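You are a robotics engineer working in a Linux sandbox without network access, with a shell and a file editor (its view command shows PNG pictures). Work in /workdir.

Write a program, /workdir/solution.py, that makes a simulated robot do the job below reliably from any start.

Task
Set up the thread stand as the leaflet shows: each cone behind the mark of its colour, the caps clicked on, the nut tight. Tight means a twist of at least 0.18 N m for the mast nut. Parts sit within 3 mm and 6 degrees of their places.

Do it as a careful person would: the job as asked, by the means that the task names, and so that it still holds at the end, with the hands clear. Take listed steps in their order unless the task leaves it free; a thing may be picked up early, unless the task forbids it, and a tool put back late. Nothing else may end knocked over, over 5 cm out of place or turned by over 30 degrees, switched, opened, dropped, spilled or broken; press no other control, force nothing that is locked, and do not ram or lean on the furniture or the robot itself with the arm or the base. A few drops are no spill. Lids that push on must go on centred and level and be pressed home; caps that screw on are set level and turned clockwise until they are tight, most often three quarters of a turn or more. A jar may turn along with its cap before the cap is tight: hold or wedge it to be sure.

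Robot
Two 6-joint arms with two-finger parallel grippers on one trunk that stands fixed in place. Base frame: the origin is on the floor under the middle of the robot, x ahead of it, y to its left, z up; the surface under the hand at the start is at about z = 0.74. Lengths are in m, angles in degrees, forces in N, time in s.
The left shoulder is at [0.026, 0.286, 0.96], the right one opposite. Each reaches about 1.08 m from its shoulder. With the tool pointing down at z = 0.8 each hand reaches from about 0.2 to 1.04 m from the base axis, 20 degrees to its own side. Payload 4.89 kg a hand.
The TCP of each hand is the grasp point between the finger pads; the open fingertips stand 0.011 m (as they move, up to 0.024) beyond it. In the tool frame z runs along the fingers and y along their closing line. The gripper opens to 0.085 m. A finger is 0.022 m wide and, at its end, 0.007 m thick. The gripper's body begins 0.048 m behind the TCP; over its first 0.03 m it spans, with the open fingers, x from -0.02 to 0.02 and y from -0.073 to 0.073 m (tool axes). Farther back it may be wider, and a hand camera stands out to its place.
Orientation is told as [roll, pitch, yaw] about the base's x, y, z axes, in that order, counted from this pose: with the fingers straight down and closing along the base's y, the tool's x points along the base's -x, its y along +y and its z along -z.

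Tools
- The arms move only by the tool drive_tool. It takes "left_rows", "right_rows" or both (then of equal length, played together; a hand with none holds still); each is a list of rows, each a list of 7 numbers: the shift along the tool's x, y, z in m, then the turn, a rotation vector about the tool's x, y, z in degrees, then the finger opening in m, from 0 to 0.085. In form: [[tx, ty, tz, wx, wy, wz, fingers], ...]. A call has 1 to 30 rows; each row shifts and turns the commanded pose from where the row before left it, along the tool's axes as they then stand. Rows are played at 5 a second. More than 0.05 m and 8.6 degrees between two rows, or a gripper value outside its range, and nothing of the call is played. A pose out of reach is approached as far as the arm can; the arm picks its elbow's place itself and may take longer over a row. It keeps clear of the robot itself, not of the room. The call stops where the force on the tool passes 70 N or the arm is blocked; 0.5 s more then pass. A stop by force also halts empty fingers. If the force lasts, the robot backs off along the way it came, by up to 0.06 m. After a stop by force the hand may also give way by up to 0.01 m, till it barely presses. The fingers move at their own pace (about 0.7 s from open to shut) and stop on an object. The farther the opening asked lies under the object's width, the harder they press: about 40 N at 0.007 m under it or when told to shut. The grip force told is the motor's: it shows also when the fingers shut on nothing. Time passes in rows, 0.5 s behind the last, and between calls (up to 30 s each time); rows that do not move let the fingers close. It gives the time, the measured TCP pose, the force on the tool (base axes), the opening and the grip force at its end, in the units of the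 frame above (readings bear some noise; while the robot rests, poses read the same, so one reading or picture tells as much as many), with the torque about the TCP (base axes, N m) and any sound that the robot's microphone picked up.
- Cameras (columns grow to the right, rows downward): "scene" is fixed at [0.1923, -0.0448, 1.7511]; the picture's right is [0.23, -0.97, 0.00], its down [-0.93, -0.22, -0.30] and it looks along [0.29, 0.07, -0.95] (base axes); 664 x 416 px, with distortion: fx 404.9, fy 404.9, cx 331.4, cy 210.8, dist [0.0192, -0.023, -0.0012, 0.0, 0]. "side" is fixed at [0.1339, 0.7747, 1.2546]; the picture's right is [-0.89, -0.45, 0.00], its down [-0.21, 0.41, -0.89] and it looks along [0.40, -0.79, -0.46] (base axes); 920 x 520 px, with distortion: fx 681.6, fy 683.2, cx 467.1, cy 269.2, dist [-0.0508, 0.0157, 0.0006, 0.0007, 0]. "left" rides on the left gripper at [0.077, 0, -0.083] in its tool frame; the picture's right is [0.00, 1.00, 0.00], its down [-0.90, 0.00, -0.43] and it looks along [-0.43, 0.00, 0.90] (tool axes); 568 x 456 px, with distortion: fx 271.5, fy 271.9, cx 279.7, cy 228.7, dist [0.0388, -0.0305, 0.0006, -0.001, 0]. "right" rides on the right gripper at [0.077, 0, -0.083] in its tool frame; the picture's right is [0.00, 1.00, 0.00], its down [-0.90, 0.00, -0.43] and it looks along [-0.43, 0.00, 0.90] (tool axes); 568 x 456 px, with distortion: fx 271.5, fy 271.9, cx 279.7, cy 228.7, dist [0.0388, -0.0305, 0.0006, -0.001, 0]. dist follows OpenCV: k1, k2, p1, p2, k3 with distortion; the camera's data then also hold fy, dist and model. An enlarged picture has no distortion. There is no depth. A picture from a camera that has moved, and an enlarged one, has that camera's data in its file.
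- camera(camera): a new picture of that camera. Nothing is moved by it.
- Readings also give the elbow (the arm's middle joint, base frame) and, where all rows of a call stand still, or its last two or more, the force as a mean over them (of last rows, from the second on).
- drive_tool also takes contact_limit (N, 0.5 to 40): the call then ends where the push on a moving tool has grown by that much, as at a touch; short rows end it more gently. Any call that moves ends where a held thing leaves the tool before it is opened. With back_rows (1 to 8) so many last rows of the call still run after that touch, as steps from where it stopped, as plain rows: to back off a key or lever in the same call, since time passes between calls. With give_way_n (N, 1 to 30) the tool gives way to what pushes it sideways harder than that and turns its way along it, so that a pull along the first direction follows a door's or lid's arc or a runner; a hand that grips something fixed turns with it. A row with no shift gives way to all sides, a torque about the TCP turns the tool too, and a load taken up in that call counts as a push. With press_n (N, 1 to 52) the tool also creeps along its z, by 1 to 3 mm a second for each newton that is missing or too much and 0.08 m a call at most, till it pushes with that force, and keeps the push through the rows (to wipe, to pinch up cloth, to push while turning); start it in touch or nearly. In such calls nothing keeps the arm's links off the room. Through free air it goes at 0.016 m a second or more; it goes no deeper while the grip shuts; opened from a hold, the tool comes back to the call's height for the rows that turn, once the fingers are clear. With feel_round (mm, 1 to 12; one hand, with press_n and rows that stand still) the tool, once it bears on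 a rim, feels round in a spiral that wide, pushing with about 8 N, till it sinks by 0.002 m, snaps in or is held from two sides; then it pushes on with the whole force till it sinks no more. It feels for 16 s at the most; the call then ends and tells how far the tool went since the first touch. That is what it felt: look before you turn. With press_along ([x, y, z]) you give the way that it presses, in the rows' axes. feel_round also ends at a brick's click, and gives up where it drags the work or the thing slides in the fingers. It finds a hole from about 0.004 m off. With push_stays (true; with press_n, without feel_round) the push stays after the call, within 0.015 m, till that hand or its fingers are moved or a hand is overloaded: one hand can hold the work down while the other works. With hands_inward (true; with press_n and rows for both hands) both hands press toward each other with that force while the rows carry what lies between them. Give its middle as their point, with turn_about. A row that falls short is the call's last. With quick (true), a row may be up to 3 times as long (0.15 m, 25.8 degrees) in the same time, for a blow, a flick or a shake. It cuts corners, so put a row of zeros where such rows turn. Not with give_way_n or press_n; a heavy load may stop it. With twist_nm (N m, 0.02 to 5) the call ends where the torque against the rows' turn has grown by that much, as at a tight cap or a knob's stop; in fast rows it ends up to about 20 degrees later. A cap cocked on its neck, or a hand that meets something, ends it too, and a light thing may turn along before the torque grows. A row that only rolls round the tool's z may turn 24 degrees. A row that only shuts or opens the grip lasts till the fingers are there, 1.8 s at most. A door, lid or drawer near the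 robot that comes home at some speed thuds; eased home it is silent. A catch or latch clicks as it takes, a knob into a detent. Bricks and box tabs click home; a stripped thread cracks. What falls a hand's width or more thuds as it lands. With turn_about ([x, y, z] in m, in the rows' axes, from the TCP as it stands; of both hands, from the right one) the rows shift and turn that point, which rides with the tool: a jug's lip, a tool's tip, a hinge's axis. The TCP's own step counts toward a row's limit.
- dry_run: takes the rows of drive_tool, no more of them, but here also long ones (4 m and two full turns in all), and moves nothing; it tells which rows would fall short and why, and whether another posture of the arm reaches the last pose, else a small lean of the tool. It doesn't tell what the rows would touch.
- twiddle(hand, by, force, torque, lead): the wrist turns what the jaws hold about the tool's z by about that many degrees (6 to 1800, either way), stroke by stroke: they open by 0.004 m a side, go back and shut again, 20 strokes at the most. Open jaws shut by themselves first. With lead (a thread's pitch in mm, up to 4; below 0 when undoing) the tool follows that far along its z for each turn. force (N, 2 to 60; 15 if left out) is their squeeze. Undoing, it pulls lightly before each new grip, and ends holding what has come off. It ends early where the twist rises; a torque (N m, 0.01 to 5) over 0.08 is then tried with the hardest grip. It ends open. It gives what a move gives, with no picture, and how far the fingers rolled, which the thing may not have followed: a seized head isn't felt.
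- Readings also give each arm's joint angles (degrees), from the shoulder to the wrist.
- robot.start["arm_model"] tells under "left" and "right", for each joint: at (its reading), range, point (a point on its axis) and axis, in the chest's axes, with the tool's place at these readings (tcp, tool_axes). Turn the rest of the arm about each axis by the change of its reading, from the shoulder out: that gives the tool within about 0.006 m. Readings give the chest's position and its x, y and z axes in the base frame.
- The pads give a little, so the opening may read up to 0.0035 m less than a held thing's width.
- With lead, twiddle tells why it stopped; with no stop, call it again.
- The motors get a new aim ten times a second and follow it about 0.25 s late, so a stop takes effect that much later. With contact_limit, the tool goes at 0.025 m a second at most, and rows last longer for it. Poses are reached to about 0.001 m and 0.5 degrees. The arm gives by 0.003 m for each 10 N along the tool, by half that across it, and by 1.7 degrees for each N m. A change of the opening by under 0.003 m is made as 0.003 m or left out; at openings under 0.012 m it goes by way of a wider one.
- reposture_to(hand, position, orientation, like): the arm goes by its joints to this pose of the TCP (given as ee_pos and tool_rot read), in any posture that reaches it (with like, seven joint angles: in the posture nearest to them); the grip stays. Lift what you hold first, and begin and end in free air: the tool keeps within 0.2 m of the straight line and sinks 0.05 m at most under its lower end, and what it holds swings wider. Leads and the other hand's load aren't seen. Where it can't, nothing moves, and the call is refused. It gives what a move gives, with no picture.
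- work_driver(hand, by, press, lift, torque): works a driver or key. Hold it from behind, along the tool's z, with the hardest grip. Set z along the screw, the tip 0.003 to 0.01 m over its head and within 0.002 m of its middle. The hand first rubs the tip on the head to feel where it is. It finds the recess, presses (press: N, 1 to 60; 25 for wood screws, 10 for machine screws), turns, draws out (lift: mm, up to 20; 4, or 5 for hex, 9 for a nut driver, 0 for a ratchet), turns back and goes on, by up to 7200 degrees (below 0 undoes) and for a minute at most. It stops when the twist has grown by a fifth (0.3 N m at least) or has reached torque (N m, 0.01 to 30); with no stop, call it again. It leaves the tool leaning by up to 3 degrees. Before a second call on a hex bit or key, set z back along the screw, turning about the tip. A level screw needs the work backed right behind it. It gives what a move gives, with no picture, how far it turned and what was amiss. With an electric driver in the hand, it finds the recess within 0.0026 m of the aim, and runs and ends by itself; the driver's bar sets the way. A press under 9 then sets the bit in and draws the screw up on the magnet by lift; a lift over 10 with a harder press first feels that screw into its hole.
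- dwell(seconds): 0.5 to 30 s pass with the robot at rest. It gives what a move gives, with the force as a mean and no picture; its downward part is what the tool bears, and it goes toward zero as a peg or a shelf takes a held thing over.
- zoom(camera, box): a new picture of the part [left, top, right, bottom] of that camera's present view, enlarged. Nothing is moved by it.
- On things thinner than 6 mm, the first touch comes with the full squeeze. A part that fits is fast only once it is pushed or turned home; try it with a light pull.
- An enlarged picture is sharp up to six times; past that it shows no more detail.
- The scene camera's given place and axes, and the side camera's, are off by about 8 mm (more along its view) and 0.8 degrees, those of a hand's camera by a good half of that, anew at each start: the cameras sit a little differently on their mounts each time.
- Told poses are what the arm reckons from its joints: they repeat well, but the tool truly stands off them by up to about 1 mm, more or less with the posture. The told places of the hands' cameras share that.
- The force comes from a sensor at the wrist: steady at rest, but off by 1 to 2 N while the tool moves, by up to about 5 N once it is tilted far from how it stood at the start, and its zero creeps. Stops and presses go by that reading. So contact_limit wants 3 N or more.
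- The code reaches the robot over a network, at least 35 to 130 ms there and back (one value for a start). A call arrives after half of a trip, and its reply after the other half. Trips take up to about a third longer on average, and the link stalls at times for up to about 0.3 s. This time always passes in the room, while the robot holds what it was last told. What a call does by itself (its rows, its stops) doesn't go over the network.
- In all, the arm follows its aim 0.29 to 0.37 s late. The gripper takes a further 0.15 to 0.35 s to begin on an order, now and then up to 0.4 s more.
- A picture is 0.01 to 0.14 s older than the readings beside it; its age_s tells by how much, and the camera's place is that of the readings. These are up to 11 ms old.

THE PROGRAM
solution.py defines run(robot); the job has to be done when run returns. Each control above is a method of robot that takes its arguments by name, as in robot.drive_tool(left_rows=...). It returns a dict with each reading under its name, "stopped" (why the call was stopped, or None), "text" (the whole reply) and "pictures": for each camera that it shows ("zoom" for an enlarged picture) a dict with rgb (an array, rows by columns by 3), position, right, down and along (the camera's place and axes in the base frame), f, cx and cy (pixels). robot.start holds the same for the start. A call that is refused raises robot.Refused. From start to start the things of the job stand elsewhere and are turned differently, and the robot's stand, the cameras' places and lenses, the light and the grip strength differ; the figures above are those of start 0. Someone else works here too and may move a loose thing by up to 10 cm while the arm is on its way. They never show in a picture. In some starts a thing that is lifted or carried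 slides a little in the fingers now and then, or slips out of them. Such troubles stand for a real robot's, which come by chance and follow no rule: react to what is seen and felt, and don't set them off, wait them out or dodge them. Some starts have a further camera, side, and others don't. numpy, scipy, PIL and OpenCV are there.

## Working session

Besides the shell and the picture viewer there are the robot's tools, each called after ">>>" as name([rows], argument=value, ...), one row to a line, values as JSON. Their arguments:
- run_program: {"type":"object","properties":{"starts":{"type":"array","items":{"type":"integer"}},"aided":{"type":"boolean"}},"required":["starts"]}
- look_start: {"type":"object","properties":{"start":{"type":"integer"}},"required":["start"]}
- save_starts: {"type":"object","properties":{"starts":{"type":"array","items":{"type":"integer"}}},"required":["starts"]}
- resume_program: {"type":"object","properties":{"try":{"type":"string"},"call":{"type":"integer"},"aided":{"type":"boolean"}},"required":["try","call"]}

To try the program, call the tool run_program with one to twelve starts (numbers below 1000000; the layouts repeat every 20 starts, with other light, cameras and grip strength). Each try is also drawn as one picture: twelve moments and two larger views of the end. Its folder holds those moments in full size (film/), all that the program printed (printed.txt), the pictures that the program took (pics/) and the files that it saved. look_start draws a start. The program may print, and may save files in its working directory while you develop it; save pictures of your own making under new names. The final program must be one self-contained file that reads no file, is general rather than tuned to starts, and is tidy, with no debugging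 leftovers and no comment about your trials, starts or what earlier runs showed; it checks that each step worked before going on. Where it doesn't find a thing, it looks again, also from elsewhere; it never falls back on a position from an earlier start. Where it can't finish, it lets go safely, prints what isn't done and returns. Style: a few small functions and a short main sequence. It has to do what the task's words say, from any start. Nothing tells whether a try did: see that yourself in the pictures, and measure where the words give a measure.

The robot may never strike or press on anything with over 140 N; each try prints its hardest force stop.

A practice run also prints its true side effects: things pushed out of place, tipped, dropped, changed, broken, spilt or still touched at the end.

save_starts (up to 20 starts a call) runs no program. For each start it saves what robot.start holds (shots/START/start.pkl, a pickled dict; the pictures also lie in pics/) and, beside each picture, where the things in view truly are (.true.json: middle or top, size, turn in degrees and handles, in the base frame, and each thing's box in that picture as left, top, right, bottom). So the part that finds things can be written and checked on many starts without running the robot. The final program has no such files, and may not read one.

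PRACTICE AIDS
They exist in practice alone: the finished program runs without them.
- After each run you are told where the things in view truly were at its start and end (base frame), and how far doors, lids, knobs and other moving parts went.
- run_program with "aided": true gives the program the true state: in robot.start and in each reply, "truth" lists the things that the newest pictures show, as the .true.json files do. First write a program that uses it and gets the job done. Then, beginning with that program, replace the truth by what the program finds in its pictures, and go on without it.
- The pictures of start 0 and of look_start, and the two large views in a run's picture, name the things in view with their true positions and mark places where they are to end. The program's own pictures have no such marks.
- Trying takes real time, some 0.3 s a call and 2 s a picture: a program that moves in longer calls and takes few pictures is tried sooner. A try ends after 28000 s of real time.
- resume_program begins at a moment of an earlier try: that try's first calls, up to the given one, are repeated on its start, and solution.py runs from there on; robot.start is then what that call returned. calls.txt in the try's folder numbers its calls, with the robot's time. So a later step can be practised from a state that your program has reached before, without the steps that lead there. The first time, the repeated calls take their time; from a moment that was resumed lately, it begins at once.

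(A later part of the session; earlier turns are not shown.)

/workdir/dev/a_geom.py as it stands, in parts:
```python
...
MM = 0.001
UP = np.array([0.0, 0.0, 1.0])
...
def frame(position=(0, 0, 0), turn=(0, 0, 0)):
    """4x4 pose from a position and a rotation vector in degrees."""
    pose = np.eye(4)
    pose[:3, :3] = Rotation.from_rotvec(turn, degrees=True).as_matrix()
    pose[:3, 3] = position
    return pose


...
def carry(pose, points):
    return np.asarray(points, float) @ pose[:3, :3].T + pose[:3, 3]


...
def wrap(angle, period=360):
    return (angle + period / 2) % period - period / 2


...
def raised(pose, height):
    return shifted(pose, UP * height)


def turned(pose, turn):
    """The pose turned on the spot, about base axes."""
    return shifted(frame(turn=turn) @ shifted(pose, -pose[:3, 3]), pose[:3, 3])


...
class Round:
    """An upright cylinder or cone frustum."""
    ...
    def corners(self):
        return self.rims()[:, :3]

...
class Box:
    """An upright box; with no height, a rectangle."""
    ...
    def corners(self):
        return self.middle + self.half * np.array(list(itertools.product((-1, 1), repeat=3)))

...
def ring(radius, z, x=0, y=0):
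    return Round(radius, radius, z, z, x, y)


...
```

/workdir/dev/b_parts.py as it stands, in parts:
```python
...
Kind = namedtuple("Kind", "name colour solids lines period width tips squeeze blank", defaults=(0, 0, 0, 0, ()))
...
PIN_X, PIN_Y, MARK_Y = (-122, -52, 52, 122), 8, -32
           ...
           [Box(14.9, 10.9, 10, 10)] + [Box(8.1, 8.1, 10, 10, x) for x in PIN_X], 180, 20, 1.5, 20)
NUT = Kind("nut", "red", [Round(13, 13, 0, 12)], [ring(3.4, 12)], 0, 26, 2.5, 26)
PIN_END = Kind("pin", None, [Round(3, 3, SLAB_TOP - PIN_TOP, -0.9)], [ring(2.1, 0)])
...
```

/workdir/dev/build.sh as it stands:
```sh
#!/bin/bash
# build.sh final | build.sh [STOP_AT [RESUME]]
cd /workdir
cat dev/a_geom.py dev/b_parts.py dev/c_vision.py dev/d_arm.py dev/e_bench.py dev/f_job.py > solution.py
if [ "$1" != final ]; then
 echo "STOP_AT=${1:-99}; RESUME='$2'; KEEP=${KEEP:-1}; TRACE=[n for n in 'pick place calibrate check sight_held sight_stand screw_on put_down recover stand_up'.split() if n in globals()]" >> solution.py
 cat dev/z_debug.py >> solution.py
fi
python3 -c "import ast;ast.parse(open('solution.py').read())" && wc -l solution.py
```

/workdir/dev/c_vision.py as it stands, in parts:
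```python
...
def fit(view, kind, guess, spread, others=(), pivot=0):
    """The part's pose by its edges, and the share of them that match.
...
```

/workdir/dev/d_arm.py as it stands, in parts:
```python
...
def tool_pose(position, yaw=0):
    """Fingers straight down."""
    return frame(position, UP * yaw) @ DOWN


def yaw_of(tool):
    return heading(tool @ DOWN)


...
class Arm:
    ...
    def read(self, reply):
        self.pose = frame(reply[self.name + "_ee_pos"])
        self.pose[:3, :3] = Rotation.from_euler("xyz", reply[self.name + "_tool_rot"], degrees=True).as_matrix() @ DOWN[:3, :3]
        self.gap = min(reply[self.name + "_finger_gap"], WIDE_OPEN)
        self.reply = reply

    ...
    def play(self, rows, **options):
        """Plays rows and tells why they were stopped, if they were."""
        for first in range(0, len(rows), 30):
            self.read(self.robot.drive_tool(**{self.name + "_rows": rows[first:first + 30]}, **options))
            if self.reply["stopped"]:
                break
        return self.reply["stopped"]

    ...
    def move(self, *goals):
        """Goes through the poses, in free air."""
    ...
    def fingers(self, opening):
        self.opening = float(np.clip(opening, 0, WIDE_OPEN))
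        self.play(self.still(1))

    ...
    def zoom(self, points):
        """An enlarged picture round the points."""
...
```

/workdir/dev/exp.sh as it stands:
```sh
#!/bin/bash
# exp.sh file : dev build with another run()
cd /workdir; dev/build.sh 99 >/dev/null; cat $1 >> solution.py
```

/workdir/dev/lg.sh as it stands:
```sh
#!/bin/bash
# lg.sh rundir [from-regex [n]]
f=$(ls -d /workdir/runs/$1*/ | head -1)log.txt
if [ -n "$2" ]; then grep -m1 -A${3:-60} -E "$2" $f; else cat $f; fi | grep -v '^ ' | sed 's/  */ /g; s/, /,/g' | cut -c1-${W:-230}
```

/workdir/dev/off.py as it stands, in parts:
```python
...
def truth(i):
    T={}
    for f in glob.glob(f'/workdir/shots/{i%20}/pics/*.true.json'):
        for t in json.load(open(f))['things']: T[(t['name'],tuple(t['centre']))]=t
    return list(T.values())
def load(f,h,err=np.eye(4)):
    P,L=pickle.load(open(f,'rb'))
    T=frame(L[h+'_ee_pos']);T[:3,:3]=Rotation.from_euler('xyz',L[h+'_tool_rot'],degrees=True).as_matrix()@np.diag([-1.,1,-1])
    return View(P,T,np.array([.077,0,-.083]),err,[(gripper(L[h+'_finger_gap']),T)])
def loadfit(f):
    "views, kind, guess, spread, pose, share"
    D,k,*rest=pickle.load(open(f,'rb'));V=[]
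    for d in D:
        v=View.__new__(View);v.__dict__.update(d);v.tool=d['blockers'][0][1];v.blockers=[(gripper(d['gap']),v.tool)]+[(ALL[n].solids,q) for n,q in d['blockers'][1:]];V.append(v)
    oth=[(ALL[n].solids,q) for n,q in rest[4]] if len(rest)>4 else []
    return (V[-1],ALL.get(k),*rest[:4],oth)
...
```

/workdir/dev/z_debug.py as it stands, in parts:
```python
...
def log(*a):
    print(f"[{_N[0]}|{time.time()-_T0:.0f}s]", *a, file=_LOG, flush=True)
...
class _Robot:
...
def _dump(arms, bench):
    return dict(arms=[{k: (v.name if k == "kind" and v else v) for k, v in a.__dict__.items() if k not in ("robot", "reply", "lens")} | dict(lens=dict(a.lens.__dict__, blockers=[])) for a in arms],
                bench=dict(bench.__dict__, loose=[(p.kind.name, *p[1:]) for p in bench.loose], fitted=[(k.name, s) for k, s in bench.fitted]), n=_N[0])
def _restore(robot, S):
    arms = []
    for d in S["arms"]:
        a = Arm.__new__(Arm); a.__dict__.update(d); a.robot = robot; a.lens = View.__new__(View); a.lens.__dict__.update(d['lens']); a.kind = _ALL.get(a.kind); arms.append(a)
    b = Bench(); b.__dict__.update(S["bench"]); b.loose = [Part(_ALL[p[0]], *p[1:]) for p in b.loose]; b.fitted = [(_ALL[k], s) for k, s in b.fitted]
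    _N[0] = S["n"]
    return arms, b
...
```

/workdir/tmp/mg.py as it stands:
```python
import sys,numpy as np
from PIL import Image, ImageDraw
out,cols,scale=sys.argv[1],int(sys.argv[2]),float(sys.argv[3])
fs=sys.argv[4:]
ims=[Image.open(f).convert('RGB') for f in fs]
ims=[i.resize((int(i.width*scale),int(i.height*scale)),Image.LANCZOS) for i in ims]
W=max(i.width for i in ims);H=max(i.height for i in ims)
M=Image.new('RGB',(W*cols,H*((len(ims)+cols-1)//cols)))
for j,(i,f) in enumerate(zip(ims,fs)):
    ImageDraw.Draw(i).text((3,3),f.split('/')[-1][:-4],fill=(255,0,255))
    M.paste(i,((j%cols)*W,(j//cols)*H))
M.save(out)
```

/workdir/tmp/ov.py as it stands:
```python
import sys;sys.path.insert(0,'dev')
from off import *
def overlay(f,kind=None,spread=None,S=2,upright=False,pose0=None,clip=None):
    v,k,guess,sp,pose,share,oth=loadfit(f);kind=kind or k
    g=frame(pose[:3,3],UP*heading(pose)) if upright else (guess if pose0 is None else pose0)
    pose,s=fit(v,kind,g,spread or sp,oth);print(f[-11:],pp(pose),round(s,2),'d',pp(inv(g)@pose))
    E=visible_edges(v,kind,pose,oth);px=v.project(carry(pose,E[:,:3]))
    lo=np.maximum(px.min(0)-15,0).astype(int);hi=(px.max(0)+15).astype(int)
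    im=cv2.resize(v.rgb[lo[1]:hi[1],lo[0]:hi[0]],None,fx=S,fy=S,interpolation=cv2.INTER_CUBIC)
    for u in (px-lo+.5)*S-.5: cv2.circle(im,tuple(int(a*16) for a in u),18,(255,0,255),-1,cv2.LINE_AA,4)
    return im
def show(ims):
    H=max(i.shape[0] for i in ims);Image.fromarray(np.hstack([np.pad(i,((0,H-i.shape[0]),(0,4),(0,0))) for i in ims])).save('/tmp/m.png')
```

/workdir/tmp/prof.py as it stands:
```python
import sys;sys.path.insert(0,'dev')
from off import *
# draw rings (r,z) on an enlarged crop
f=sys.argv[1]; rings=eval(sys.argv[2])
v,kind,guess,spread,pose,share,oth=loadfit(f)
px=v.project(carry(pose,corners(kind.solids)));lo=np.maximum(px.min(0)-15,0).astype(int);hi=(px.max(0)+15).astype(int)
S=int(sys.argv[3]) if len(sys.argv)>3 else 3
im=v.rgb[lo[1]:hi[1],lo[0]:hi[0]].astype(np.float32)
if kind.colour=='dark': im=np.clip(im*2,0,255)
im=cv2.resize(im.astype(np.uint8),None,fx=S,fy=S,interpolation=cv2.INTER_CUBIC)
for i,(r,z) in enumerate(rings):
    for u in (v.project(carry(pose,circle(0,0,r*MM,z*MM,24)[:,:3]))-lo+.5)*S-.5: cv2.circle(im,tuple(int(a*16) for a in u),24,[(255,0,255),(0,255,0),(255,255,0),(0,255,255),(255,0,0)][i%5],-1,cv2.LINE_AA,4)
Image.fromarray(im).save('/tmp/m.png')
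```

View /tmp/m.png

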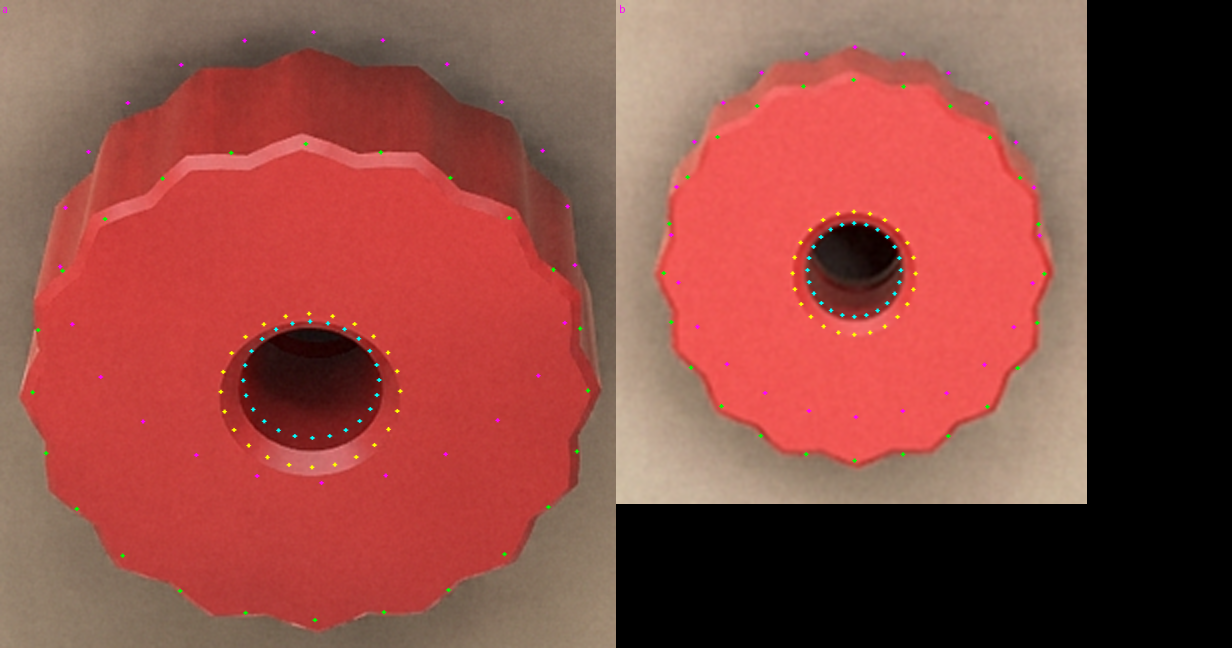

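```bash
cd /workdir; python3 - <<'E'
import sys;sys.path.insert(0,'tmp')
from ov import *
R='runs/016_start0/'
for lo in (2,3,4):
  for h in (12,13,14):
    N=Kind("nut", "red", [Round(13.1, 13.1, lo, h-.5),Round(7,7,0,lo)], [ring(12.6,h),ring(4.2, h),ring(3.3,h-.9)], 0, 26, 2.5, 26)
    o=[]
    for f in('f388nut','f390nut','f397nut'):
        v,k,guess,sp,pose,share,oth=loadfit(R+f+'.pkl')
        p,s=fit(v,N,guess,(2,2,2,.1,.1,.01));o.append(f"{(p[:3,3]*1000).round(1)} {s:.2f}")
    print(lo,h,*o)
E
cat > dev/e6.py <<'E'

def run(robot):
    robot = _Robot(robot); _CAL[0]=True
    arms, bench = _restore(robot, pickle.load(open('/workdir/runs/016_start0/state19.pkl', "rb")))
    helper, arm = arms
    try:
        out = -bench.stand[:3,0]
        yaw = wrap(np.degrees(np.arctan2(out[1],out[0]))+180)
        end = carry(bench.stand, MM*np.array([0,PIN_Y,193]))+0.12*out
        fork = turned(tool_pose(end,yaw), 50*np.cross(UP,out)) @ frame([0,0,-0.01])
        helper.opening=0.05
        helper.move(raised(fork@frame([0,0,-0.06]),0.05), fork@frame([0,0,-0.04]), fork)
        helper.fingers(0.022)
        Image.fromarray(robot.camera(camera='side')['pictures']['side']['rgb']).save('side.jpg')
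        centre = arm.pose[:3,3].copy()
        for i in range(7):
            arm.fingers(0.034)
            arm.play([[0,0,0,0,0,float(-a),arm.opening] for a in [(108-yaw_of(arm.pose))/10]*10])
            arm.fingers(0.019)
            st=arm.play([[0,0,0,0,0,24,arm.opening]]*9, press_n=4, twist_nm=0.1)
            if st: break
        pickle.dump(_dump(arms, bench), open("state20.pkl", "wb"))
    except Exception: log(traceback.format_exc())
E
dev/exp.sh dev/e6.py
```

```text
2 12 [ 729.2 -305.4  740. ] 0.81 [ 729.6 -305.6  741.7] 0.72 [650.8 -43.  963.1] 0.78
2 13 [ 729.2 -305.4  739.1] 0.81 [ 729.6 -305.7  740.9] 0.73 [650.7 -42.9 962.2] 0.75
2 14 [ 729.  -305.5  738.9] 0.77 [ 729.4 -305.7  740.1] 0.70 [650.7 -42.9 961.2] 0.73
3 12 [ 729.1 -305.5  740.2] 0.78 [ 729.4 -305.8  742.2] 0.69 [650.6 -43.  963.3] 0.78
3 13 [ 729.1 -305.5  739.4] 0.79 [ 729.6 -305.7  740.8] 0.72 [650.8 -42.9 962.1] 0.79
3 14 [ 729.  -305.5  738.9] 0.78 [ 729.5 -305.7  739.9] 0.72 [650.7 -42.9 961.2] 0.75
4 12 [ 729.1 -305.5  740.1] 0.79 [ 728.  -306.5  744.3] 0.64 [650.7 -43.  963.2] 0.73
4 13 [ 729.  -305.5  739.7] 0.78 [ 729.3 -305.8  741.2] 0.70 [650.6 -42.9 962.3] 0.77
4 14 [ 729.  -305.5  738.9] 0.78 [ 729.6 -305.7  739.9] 0.72 [650.8 -42.9 961.1] 0.78
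```

>>> resume_program(try="runs/016_start0", call=400)

```text
start 0: the program ran to its end; ended at 703 s after 23 calls; force stops 0; side effects: ts bar is still touched; ts nut is still touched; picture: runs/017_start0/film.png
truly, at the start (base frame, m): thread stand base middle [0.608, -0.043, 0.801], turned -88.0 degrees; cone cushion middle [0.439, 0.239, 0.744], turned -77.0 degrees; cone holder middle [0.432, -0.094, 0.758], turned 77.0 degrees; thread cone middle [0.718, 0.184, 0.782], turned 179.0 degrees; cone cushion middle [0.42, -0.277, 0.744], turned -156.0 degrees; cone holder middle [0.65, 0.431, 0.758], turned -27.0 degrees; thread cone middle [0.631, 0.182, 0.782], turned -88.0 degrees; cone cushion middle [0.506, 0.142, 0.744], turned 145.0 degrees; cone holder middle [0.549, 0.336, 0.758], turned -59.0 degrees; thread cone middle [0.839, 0.259, 0.782], turned -104.0 degrees; cone cushion middle [0.49, 0.055, 0.744], turned 93.0 degrees; cone holder middle [0.54, 0.241, 0.758], turned 50.0 degrees; thread cone middle [0.636, 0.28, 0.782], turned -71.0 degrees; mast foot middle [0.659, -0.25, 0.795], turned -86.0 degrees; mast rod middle [0.663, -0.31, 0.802], turned -86.0 degrees; thread guide bar middle [0.71, -0.068, 0.745], turned 99.0 degrees
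truly, at the end (base frame, m): thread stand base middle [0.608, -0.043, 0.801], turned -88.0 degrees; cone cushion middle [0.615, 0.009, 0.758], turned -161.0 degrees; thread cone middle [0.612, 0.08, 0.805], turned 91.0 degrees; cone cushion middle [0.618, -0.094, 0.758], turned -67.0 degrees; thread cone middle [0.616, 0.01, 0.805], turned -175.0 degrees; cone cushion middle [0.613, 0.079, 0.758], turned 24.0 degrees; thread cone middle [0.618, -0.096, 0.805], turned -13.0 degrees; cone cushion middle [0.62, -0.165, 0.758], turned -173.0 degrees; thread cone middle [0.62, -0.164, 0.805], turned 20.0 degrees; mast foot middle [0.616, -0.042, 0.805], turned -87.0 degrees; mast rod middle [0.616, -0.042, 0.892], turned -84.0 degrees; thread guide bar middle [0.616, -0.042, 0.933], turned 92.0 degrees; spool cap middle [0.62, -0.165, 0.858], turned 25.0 degrees; spool cap middle [0.615, 0.009, 0.858], turned -174.0 degrees; spool cap middle [0.613, 0.079, 0.858], turned -130.0 degrees; spool cap middle [0.618, -0.095, 0.858], turned -28.0 degrees
```

```bash
cd /workdir; W=220 dev/lg.sh 017 | grep -v "off goal" | grep -vE "drive r 1 t"
```

```text
[401|71s] drive l 18 t 655.7 [0.6127,0.0852,0.9394] [-0.4,-49.9,-87.8] F [1.8,-3.2,-1.9] gap 0.0501 0.2 Tq [0.08,0.23,-0.16] 
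[402|79s] drive l 1 t 657.2 [0.6127,0.0852,0.9394] [-0.4,-50.0,-87.8] F [1.6,-3.1,-1.8] gap 0.0221 0.0 Tq [0.09,0.22,-0.13] 
[405|87s] drive r 10 t 661.7 [0.6167,-0.0426,0.972] [0.6,0.5,107.8] F [-0.6,0.2,0.1] gap 0.0344 0.0 Tq [-0.03,-0.09,0.03] 
[407|116s] drive r 9 {'press_n': 4,'twist_nm': 0.1} t 667.2 [0.617,-0.042,0.9715] [-0.1,-0.3,-108.2] F [0.0,1.2,2.6] gap 0.0269 38.7 Tq [0.02,-0.16,0.04] 
[409|122s] drive r 10 t 671.3 [0.6161,-0.0426,0.9695] [0.8,0.3,107.9] F [-0.2,0.0,-0.1] gap 0.0336 0.1 Tq [-0.01,-0.03,0.02] 
[411|152s] drive r 9 {'press_n': 4,'twist_nm': 0.1} t 677.2 [0.6171,-0.0421,0.9689] [0.0,-0.4,-108.2] F [0.6,0.1,5.0] gap 0.0269 39.6 Tq [-0.04,-0.2,0.04] 
[413|161s] drive r 10 t 682.3 [0.6162,-0.0423,0.9659] [0.7,0.3,108.4] F [-0.2,0.1,-0.6] gap 0.0336 0.2 Tq [-0.03,-0.03,0.02] 
[415|187s] drive r 9 {'press_n': 4,'twist_nm': 0.1} t 686.5 [0.6171,-0.0418,0.9654] [-0.2,-0.4,-107.8] F [-0.1,-0.2,3.5] gap 0.0263 35.0 Tq [-0.03,-0.16,0.05] 
[417|193s] drive r 10 t 690.7 [0.6164,-0.0424,0.9636] [0.7,0.4,108.2] F [-0.1,0.0,-0.1] gap 0.0339 0.1 Tq [0.0,-0.02,0.02] 
[419|222s] drive r 9 {'press_n': 4,'twist_nm': 0.1} t 695.5 [0.6169,-0.0419,0.9628] [-0.1,-0.6,-108.1] F [0.6,0.1,3.6] gap 0.026 31.2 Tq [-0.01,-0.11,0.04] 
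[421|237s] drive r 10 t 700.3 [0.6165,-0.0421,0.9608] [0.7,0.3,107.8] F [0.0,0.0,-0.4] gap 0.0339 0.1 Tq [-0.01,0.0,0.02] 
[423|251s] drive r 9 {'press_n': 4,'twist_nm': 0.1} t 703.2 [0.6166,-0.0415,0.9617] [0.4,0.5,72.4] F [-0.2,1.0,1.6] gap 0.026 30.8 Tq [-0.17,-0.15,0.0] STOP stopped in row 3 (right hand): the torque grew by the amount as
```

View /workdir/runs/017_start0/side.jpg

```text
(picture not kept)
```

```bash
cd /workdir; python3 - <<'E'
s=open('dev/b_parts.py').read()
s=s.replace('''[Round(13, 13, 0, 12)], [ring(3.4, 12)], 0, 26, 2.5, 26)''','''[Round(7, 7, 0, 2.5), Round(13.1, 13.1, 2.5, 12.5)], [ring(12.6, 13), ring(4.2, 13), ring(3.3, 12.1)], 0, 26, 3.5, 7)''')
open('dev/b_parts.py','w').write(s)
E
cat > dev/e7.py <<'E'

def run(robot):
    robot = _Robot(robot); _CAL[0]=True
    arms, bench = _restore(robot, pickle.load(open('/workdir/runs/017_start0/state20.pkl', "rb")))
    helper, arm = arms; arm.kind=None
    seat = bench.stand @ frame(MM*np.array([0,PIN_Y,198]))
    def height():
        view = arm.zoom(carry(seat, corners([Box(30, 30, -10, 25)])))
        fit(view, NUT, raised(seat,.004), (.7,.7,3,.3,.3,.01))
    try:
        arm.fingers(0.034); z=0.969; xy=[.6166,-.0423]
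        arm.move(tool_pose([*xy,z],108)); height()
        for i in range(10):
            arm.fingers(0.019)
            st=arm.play([[0,0,0.00007,0,0,24,arm.opening]]*9, twist_nm=0.1)
            z=max(z-0.0006,0.9655)
            if st: break
            arm.fingers(0.034)
            arm.play([[0,0,0,0,0,-24,arm.opening]]*9); 
            arm.move(tool_pose([*xy,z],108))
            if i%2: height()
        pickle.dump(_dump(arms, bench), open("state20.pkl", "wb"))
        arm.read(robot.dwell(seconds=0.5))
    except Exception: log(traceback.format_exc())
E
dev/exp.sh dev/e7.py
```

```text
(no output)
```

>>> resume_program(try="runs/017_start0", call=423)

```text
start 0: the program ran to its end; ended at 767 s after 33 calls; force stops 0; side effects: ts bar is still touched; ts nut is still touched; picture: runs/018_start0/film.png
truly, at the start (base frame, m): thread stand base middle [0.608, -0.043, 0.801], turned -88.0 degrees; cone cushion middle [0.439, 0.239, 0.744], turned -77.0 degrees; cone holder middle [0.432, -0.094, 0.758], turned 77.0 degrees; thread cone middle [0.718, 0.184, 0.782], turned 179.0 degrees; cone cushion middle [0.42, -0.277, 0.744], turned -156.0 degrees; cone holder middle [0.65, 0.431, 0.758], turned -27.0 degrees; thread cone middle [0.631, 0.182, 0.782], turned -88.0 degrees; cone cushion middle [0.506, 0.142, 0.744], turned 145.0 degrees; cone holder middle [0.549, 0.336, 0.758], turned -59.0 degrees; thread cone middle [0.839, 0.259, 0.782], turned -104.0 degrees; cone cushion middle [0.49, 0.055, 0.744], turned 93.0 degrees; cone holder middle [0.54, 0.241, 0.758], turned 50.0 degrees; thread cone middle [0.636, 0.28, 0.782], turned -71.0 degrees; mast foot middle [0.659, -0.25, 0.795], turned -86.0 degrees; mast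 rod middle [0.663, -0.31, 0.802], turned -86.0 degrees; thread guide bar middle [0.71, -0.068, 0.745], turned 99.0 degrees
truly, at the end (base frame, m): thread stand base middle [0.608, -0.043, 0.801], turned -88.0 degrees; cone cushion middle [0.615, 0.009, 0.758], turned -161.0 degrees; thread cone middle [0.612, 0.08, 0.805], turned 91.0 degrees; cone cushion middle [0.618, -0.094, 0.758], turned -67.0 degrees; thread cone middle [0.616, 0.01, 0.805], turned -175.0 degrees; cone cushion middle [0.613, 0.079, 0.758], turned 24.0 degrees; thread cone middle [0.618, -0.096, 0.805], turned -13.0 degrees; cone cushion middle [0.62, -0.165, 0.758], turned -173.0 degrees; thread cone middle [0.62, -0.164, 0.805], turned 20.0 degrees; mast foot middle [0.617, -0.042, 0.805], turned -90.0 degrees; mast rod middle [0.617, -0.042, 0.892], turned -91.0 degrees; thread guide bar middle [0.617, -0.042, 0.933], turned 92.0 degrees; spool cap middle [0.62, -0.165, 0.858], turned 25.0 degrees; spool cap middle [0.615, 0.009, 0.858], turned -174.0 degrees; spool cap middle [0.613, 0.079, 0.858], turned -130.0 degrees; spool cap middle [0.618, -0.095, 0.858], turned -28.0 degrees
```

```bash
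cd /workdir; W=420 dev/lg.sh 018 | grep -E "twist|fit|dwell"; R=runs/018_start0; python3 tmp/mg.py /tmp/m.png 4 0.6 $R/f*nut.jpg; cat $R/printed.txt
```

```text
[426|187s] fit nut share 0.63 (616.6,-42.7,943.8|[ 0.1 -0. -88.3]) d (0.2,0.1,1.3|[0.1 0. 0. ])
[428|210s] drive r 9 {'twist_nm': 0.1} t 711.9 [0.6165,-0.0425,0.969] [-0.1,-0.1,-108.0] F [-0.5,0.2,2.6] gap 0.0269 38.9 Tq [-0.07,-0.04,0.04] 
[433|240s] drive r 9 {'twist_nm': 0.1} t 723.0 [0.616,-0.0423,0.968] [0.0,0.0,-107.6] F [-0.2,0.3,-0.1] gap 0.0269 38.6 Tq [-0.16,0.03,0.04] 
[437|248s] fit nut share 0.59 (616.3,-42.3,942.2|[ -0. -0.1 -88.3]) d (-0.2,-0.1,-0.4|[ 0. -0.1 -0. ])
[439|273s] drive r 9 {'twist_nm': 0.1} t 734.1 [0.617,-0.0421,0.9666] [-0.3,0.1,-108.0] F [-0.9,0.0,-0.4] gap 0.0269 38.6 Tq [-0.01,-0.02,0.04] 
[444|300s] drive r 9 {'twist_nm': 0.1} t 744.8 [0.6164,-0.0421,0.9663] [0.0,0.0,-107.8] F [-0.7,0.3,-0.1] gap 0.0263 39.5 Tq [-0.04,-0.05,0.05] 
[448|308s] fit nut share 0.65 (616.5,-43.0,941.2|[ 0.1 0. -88.3]) d (0.5,0.0,-1.3|[0. 0.1 0. ])
[450|331s] drive r 9 {'twist_nm': 0.1} t 755.2 [0.617,-0.0423,0.9666] [-0.2,-0.3,-108.3] F [-0.2,-0.1,2.9] gap 0.026 39.2 Tq [-0.07,0.01,0.04] 
[455|366s] drive r 9 {'twist_nm': 0.1} t 765.6 [0.6166,-0.0421,0.9658] [-0.2,0.0,-73.1] F [0.1,-0.2,0.7] gap 0.0263 38.1 Tq [-0.05,-0.06,-0.01] STOP stopped in row 9 (right hand): the torque grew by the amount asked; the commanded pose is now the measured one
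[456|371s] dwell r 0 {'seconds': 0.5} t 766.7 [0.6166,-0.0421,0.9658] [-0.2,0.0,-72.2] F [0.9,-0.2,0.0] gap 0.0263 38.5 Tq [-0.02,-0.05,-0.1] 
```

View /tmp/m.png

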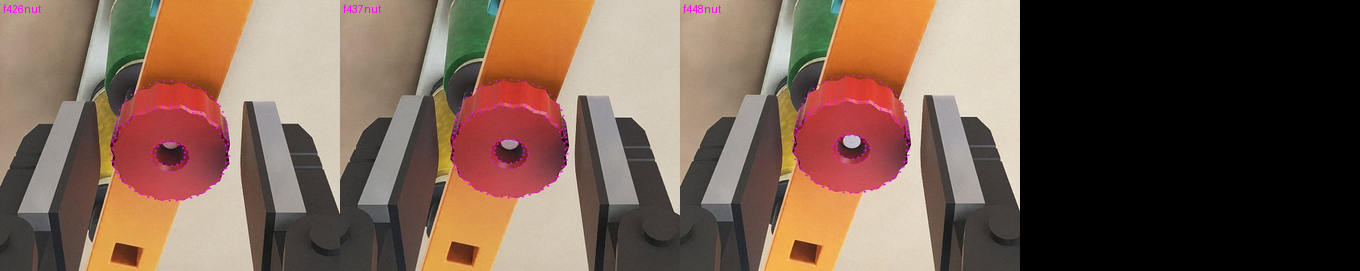

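```bash
cd /workdir; cat > dev/e8.py <<'E'

def run(robot):
    robot = _Robot(robot); _CAL[0]=True
    arms, bench = _restore(robot, pickle.load(open('/workdir/runs/018_start0/state20.pkl', "rb")))
    helper, arm = arms; arm.kind=None
    try:
        arm.fingers(0.034)
        arm.move(tool_pose([.6166,-.0423,.9655],60))
        arm.fingers(0.0)
        for i in range(22):
            st=arm.play([[0,0,0,0,0,2,arm.opening]]*2)
            if 'heard' in arm.reply['text']: break
    except Exception: log(traceback.format_exc())
E
dev/exp.sh dev/e8.py
```

```text
(no output)
```

>>> resume_program(try="runs/018_start0", call=456)

```text
start 0: the program ran to its end; ended at 800 s after 25 calls; force stops 0; side effects: ts bar is still touched; ts nut is still touched; picture: runs/019_start0/film.png
truly, at the start (base frame, m): thread stand base middle [0.608, -0.043, 0.801], turned -88.0 degrees; cone cushion middle [0.439, 0.239, 0.744], turned -77.0 degrees; cone holder middle [0.432, -0.094, 0.758], turned 77.0 degrees; thread cone middle [0.718, 0.184, 0.782], turned 179.0 degrees; cone cushion middle [0.42, -0.277, 0.744], turned -156.0 degrees; cone holder middle [0.65, 0.431, 0.758], turned -27.0 degrees; thread cone middle [0.631, 0.182, 0.782], turned -88.0 degrees; cone cushion middle [0.506, 0.142, 0.744], turned 145.0 degrees; cone holder middle [0.549, 0.336, 0.758], turned -59.0 degrees; thread cone middle [0.839, 0.259, 0.782], turned -104.0 degrees; cone cushion middle [0.49, 0.055, 0.744], turned 93.0 degrees; cone holder middle [0.54, 0.241, 0.758], turned 50.0 degrees; thread cone middle [0.636, 0.28, 0.782], turned -71.0 degrees; mast foot middle [0.659, -0.25, 0.795], turned -86.0 degrees; mast rod middle [0.663, -0.31, 0.802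], turned -86.0 degrees; thread guide bar middle [0.71, -0.068, 0.745], turned 99.0 degrees
truly, at the end (base frame, m): thread stand base middle [0.608, -0.043, 0.801], turned -88.0 degrees; cone cushion middle [0.615, 0.009, 0.758], turned -161.0 degrees; thread cone middle [0.612, 0.08, 0.805], turned 91.0 degrees; cone cushion middle [0.618, -0.094, 0.758], turned -67.0 degrees; thread cone middle [0.616, 0.01, 0.805], turned -175.0 degrees; cone cushion middle [0.613, 0.079, 0.758], turned 24.0 degrees; thread cone middle [0.618, -0.096, 0.805], turned -13.0 degrees; cone cushion middle [0.62, -0.165, 0.758], turned -173.0 degrees; thread cone middle [0.619, -0.164, 0.805], turned 20.0 degrees; mast foot middle [0.615, -0.042, 0.805], turned -90.0 degrees; mast rod middle [0.612, -0.04, 0.892], turned -95.0 degrees; thread guide bar middle [0.611, -0.04, 0.933], turned 89.0 degrees; spool cap middle [0.62, -0.165, 0.858], turned 25.0 degrees; spool cap middle [0.615, 0.009, 0.858], turned -174.0 degrees; spool cap middle [0.613, 0.079, 0.858], turned -130.0 degrees; spool cap middle [0.618, -0.095, 0.858], turned -28.0 degrees
```

```bash
cd /workdir; W=420 dev/lg.sh 019 | sed -E 's/^\[[0-9]+\|([0-9]+s)\] drive r [0-9]+ t [0-9.]+/\1/; s/gap//' 
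```

```text
205s [0.6164,-0.0421,0.9656] [-0.2,0.0,-71.7] F [-0.2,-0.2,-0.2]  0.0344 0.1 Tq [0.02,-0.04,0.02] 
217s [0.6164,-0.0423,0.9657] [-0.1,0.0,60.0] F [0.1,0.1,0.3]  0.0344 0.1 Tq [-0.02,0.01,0.01] 
221s [0.6164,-0.0423,0.9658] [-0.1,0.0,60.0] F [0.1,-0.1,0.3]  0.0269 40.1 Tq [0.01,0.01,0.01] 
227s [0.6161,-0.0422,0.9658] [-0.1,0.0,56.4] F [-1.3,0.3,0.1]  0.0269 39.5 Tq [-0.07,0.03,0.21] 
233s [0.6159,-0.0422,0.9658] [-0.1,0.1,52.2] F [-1.2,-0.1,-0.2]  0.0269 39.7 Tq [0.0,-0.01,0.24] 
239s [0.6162,-0.0421,0.9659] [0.0,0.2,48.2] F [-1.3,-0.3,0.3]  0.0269 39.2 Tq [-0.03,0.08,0.28] 
245s [0.6159,-0.0421,0.9659] [0.0,0.2,44.6] F [-1.5,-0.1,0.3]  0.0269 39.4 Tq [-0.05,0.0,0.32] 
252s [0.6159,-0.0421,0.9659] [0.0,0.2,40.6] F [-1.9,-0.4,0.2]  0.0269 39.5 Tq [-0.04,-0.01,0.38] 
259s [0.6159,-0.042,0.9659] [0.0,0.3,36.9] F [-2.3,-0.4,0.1]  0.0269 40.1 Tq [-0.01,-0.01,0.39] 
265s [0.6159,-0.0418,0.9659] [-0.2,0.0,32.7] F [-2.2,0.6,0.6]  0.0269 39.9 Tq [-0.1,0.03,0.34] 
272s [0.6164,-0.0418,0.9659] [0.2,-0.1,28.4] F [-1.4,0.4,0.2]  0.0263 40.2 Tq [-0.02,-0.02,0.27] 
278s [0.6158,-0.0415,0.9659] [0.0,-0.1,24.5] F [-1.3,0.1,0.1]  0.0263 40.0 Tq [0.04,-0.01,0.29] 
285s [0.616,-0.0415,0.9659] [0.1,0.0,20.5] F [-2.5,0.2,0.1]  0.026 39.7 Tq [0.01,0.0,0.44] 
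292s [0.6157,-0.0418,0.9659] [0.1,0.0,16.5] F [-3.1,0.6,0.5]  0.026 39.3 Tq [-0.05,0.01,0.48] 
300s [0.6161,-0.0418,0.9659] [0.1,0.2,12.8] F [-3.1,0.7,0.0]  0.026 39.7 Tq [0.05,0.01,0.49] 
308s [0.6161,-0.0415,0.9659] [0.1,0.3,8.9] F [-3.4,-0.1,0.1]  0.0263 39.9 Tq [-0.06,0.01,0.52] 
317s [0.6155,-0.0416,0.9659] [0.1,0.3,4.9] F [-3.0,-0.3,0.3]  0.0263 39.8 Tq [-0.04,0.01,0.54] 
326s [0.616,-0.0417,0.9659] [0.1,0.2,0.8] F [-3.5,-0.9,1.0]  0.0263 39.9 Tq [-0.04,0.08,0.55] 
332s [0.616,-0.0418,0.9658] [0.0,0.4,-3.1] F [-3.1,-1.5,0.5]  0.0269 39.7 Tq [0.01,0.06,0.55] 
339s [0.616,-0.042,0.9658] [-0.1,0.3,-7.2] F [-2.7,-1.6,-0.1]  0.0269 39.6 Tq [0.0,0.07,0.52] 
345s [0.6163,-0.0425,0.9657] [-0.2,0.3,-11.2] F [-2.4,-1.8,0.2]  0.0269 39.7 Tq [0.03,0.07,0.46] 
351s [0.6157,-0.0426,0.9657] [-0.2,0.1,-15.4] F [-1.5,-2.2,0.4]  0.0269 40.1 Tq [-0.04,0.08,0.4] 
358s [0.6167,-0.042,0.9658] [-0.4,0.1,-19.9] F [-0.1,-1.3,0.1]  0.0269 39.4 Tq [-0.08,0.0,0.14] 
365s [0.6162,-0.0424,0.9658] [-0.2,0.0,-23.9] F [-0.5,-0.7,0.1]  0.0269 39.9 Tq [-0.04,-0.01,0.18] 
372s [0.6165,-0.0425,0.9658] [-0.2,0.0,-27.8] F [-1.5,-0.6,0.0]  0.0269 39.6 Tq [-0.07,0.1,0.17] 
```

```bash
cd /workdir
python3 - <<'E'
import sys;sys.path.insert(0,'dev')
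from off import *
P=np.array([t['centre'] for i in range(20) for t in truth(i)]);print(P.min(0),P.max(0))
for i in range(20):
    T=truth(i);b=[t for t in T if 'base' in t['name']][0];r=[t for t in T if 'foot' in t['name']];bar=[t for t in T if 'bar' in t['name']]
    print(i,b['centre'][:2],b['yaw'],'foot',r and (r[0]['centre'][:2],r[0]['yaw']),'bar',bar and (bar[0]['centre'][:2],bar[0]['yaw']), 'minx',min(t['centre'][0] for t in T))
E
grep -h "heard" runs/014_start0/calls.txt | head -2; head -3 runs/014_start0/calls.txt
```

```text
[ 0.27 -0.51  0.74] [0.88 0.51 0.8 ]
0 [0.608, -0.043] -88.0 foot ([0.659, -0.25], -86.0) bar ([0.71, -0.068], 99.0) minx 0.42
1 [0.522, 0.02] -90.0 foot ([0.555, -0.203], -85.0) bar ([0.332, 0.019], -83.0) minx 0.332
2 [0.472, 0.07] -90.0 foot ([0.505, -0.156], -85.0) bar ([0.305, 0.07], -90.0) minx 0.286
3 [0.597, -0.076] -104.0 foot ([0.58, -0.341], -96.0) bar ([0.319, -0.152], -78.0) minx 0.319
4 [0.561, 0.061] -92.0 foot ([0.609, -0.153], -90.0) bar ([0.369, -0.071], 87.0) minx 0.369
5 [0.508, 0.04] -90.0 foot ([0.552, -0.188], -89.0) bar ([0.355, 0.034], -90.0) minx 0.352
6 [0.465, -0.073] -87.0 foot ([0.507, -0.325], -82.0) bar ([0.314, -0.065], -91.0) minx 0.299
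7 [0.582, -0.058] -90.0 foot ([0.615, -0.285], -96.0) bar ([0.358, -0.061], -85.0) minx 0.358
8 [0.61, -0.047] 103.0 foot ([0.603, -0.301], -82.0) bar ([0.416, -0.08], 94.0) minx 0.384
9 [0.623, -0.144] -82.0 foot ([0.578, -0.373], -92.0) bar ([0.345, -0.211], -87.0) minx 0.345
10 [0.478, 0.01] 174.0 foot ([0.554, -0.258], -88.0) bar ([0.328, -0.237], -99.0) minx 0.328
11 [0.584, 0.003] -89.0 foot ([0.615, -0.255], -83.0) bar ([0.386, 0.105], -89.0) minx 0.372
12 [0.699, -0.034] 77.0 foot ([0.66, -0.26], -90.0) bar ([0.488, -0.038], -88.0) minx 0.387
13 [0.671, 0.012] -88.0 foot ([0.711, -0.195], -94.0) bar ([0.476, -0.007], 106.0) minx 0.476
14 [0.574, 0.009] -87.0 foot ([0.609, -0.213], -83.0) bar ([0.405, 0.02], -90.0) minx 0.405
15 [0.577, -0.083] -77.0 foot ([0.66, -0.31], -90.0) bar ([0.452, -0.312], 87.0) minx 0.428
16 [0.527, -0.082] -90.0 foot ([0.559, -0.355], -81.0) bar ([0.376, 0.161], -108.0) minx 0.322
17 [0.522, -0.13] -90.0 foot ([0.548, -0.357], -92.0) bar ([0.335, 0.01], -81.0) minx 0.335
18 [0.631, 0.063] -91.0 foot ([0.657, -0.169], -93.0) bar ([0.484, 0.039], -88.0) minx 0.458
19 [0.475, -0.039] -95.0 foot ([0.495, -0.279], -82.0) bar ([0.267, -0.089], -87.0) minx 0.267
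1 3.0 s drive_tool
2 5.9 s drive_tool
3 7.9 s drive_tool
```

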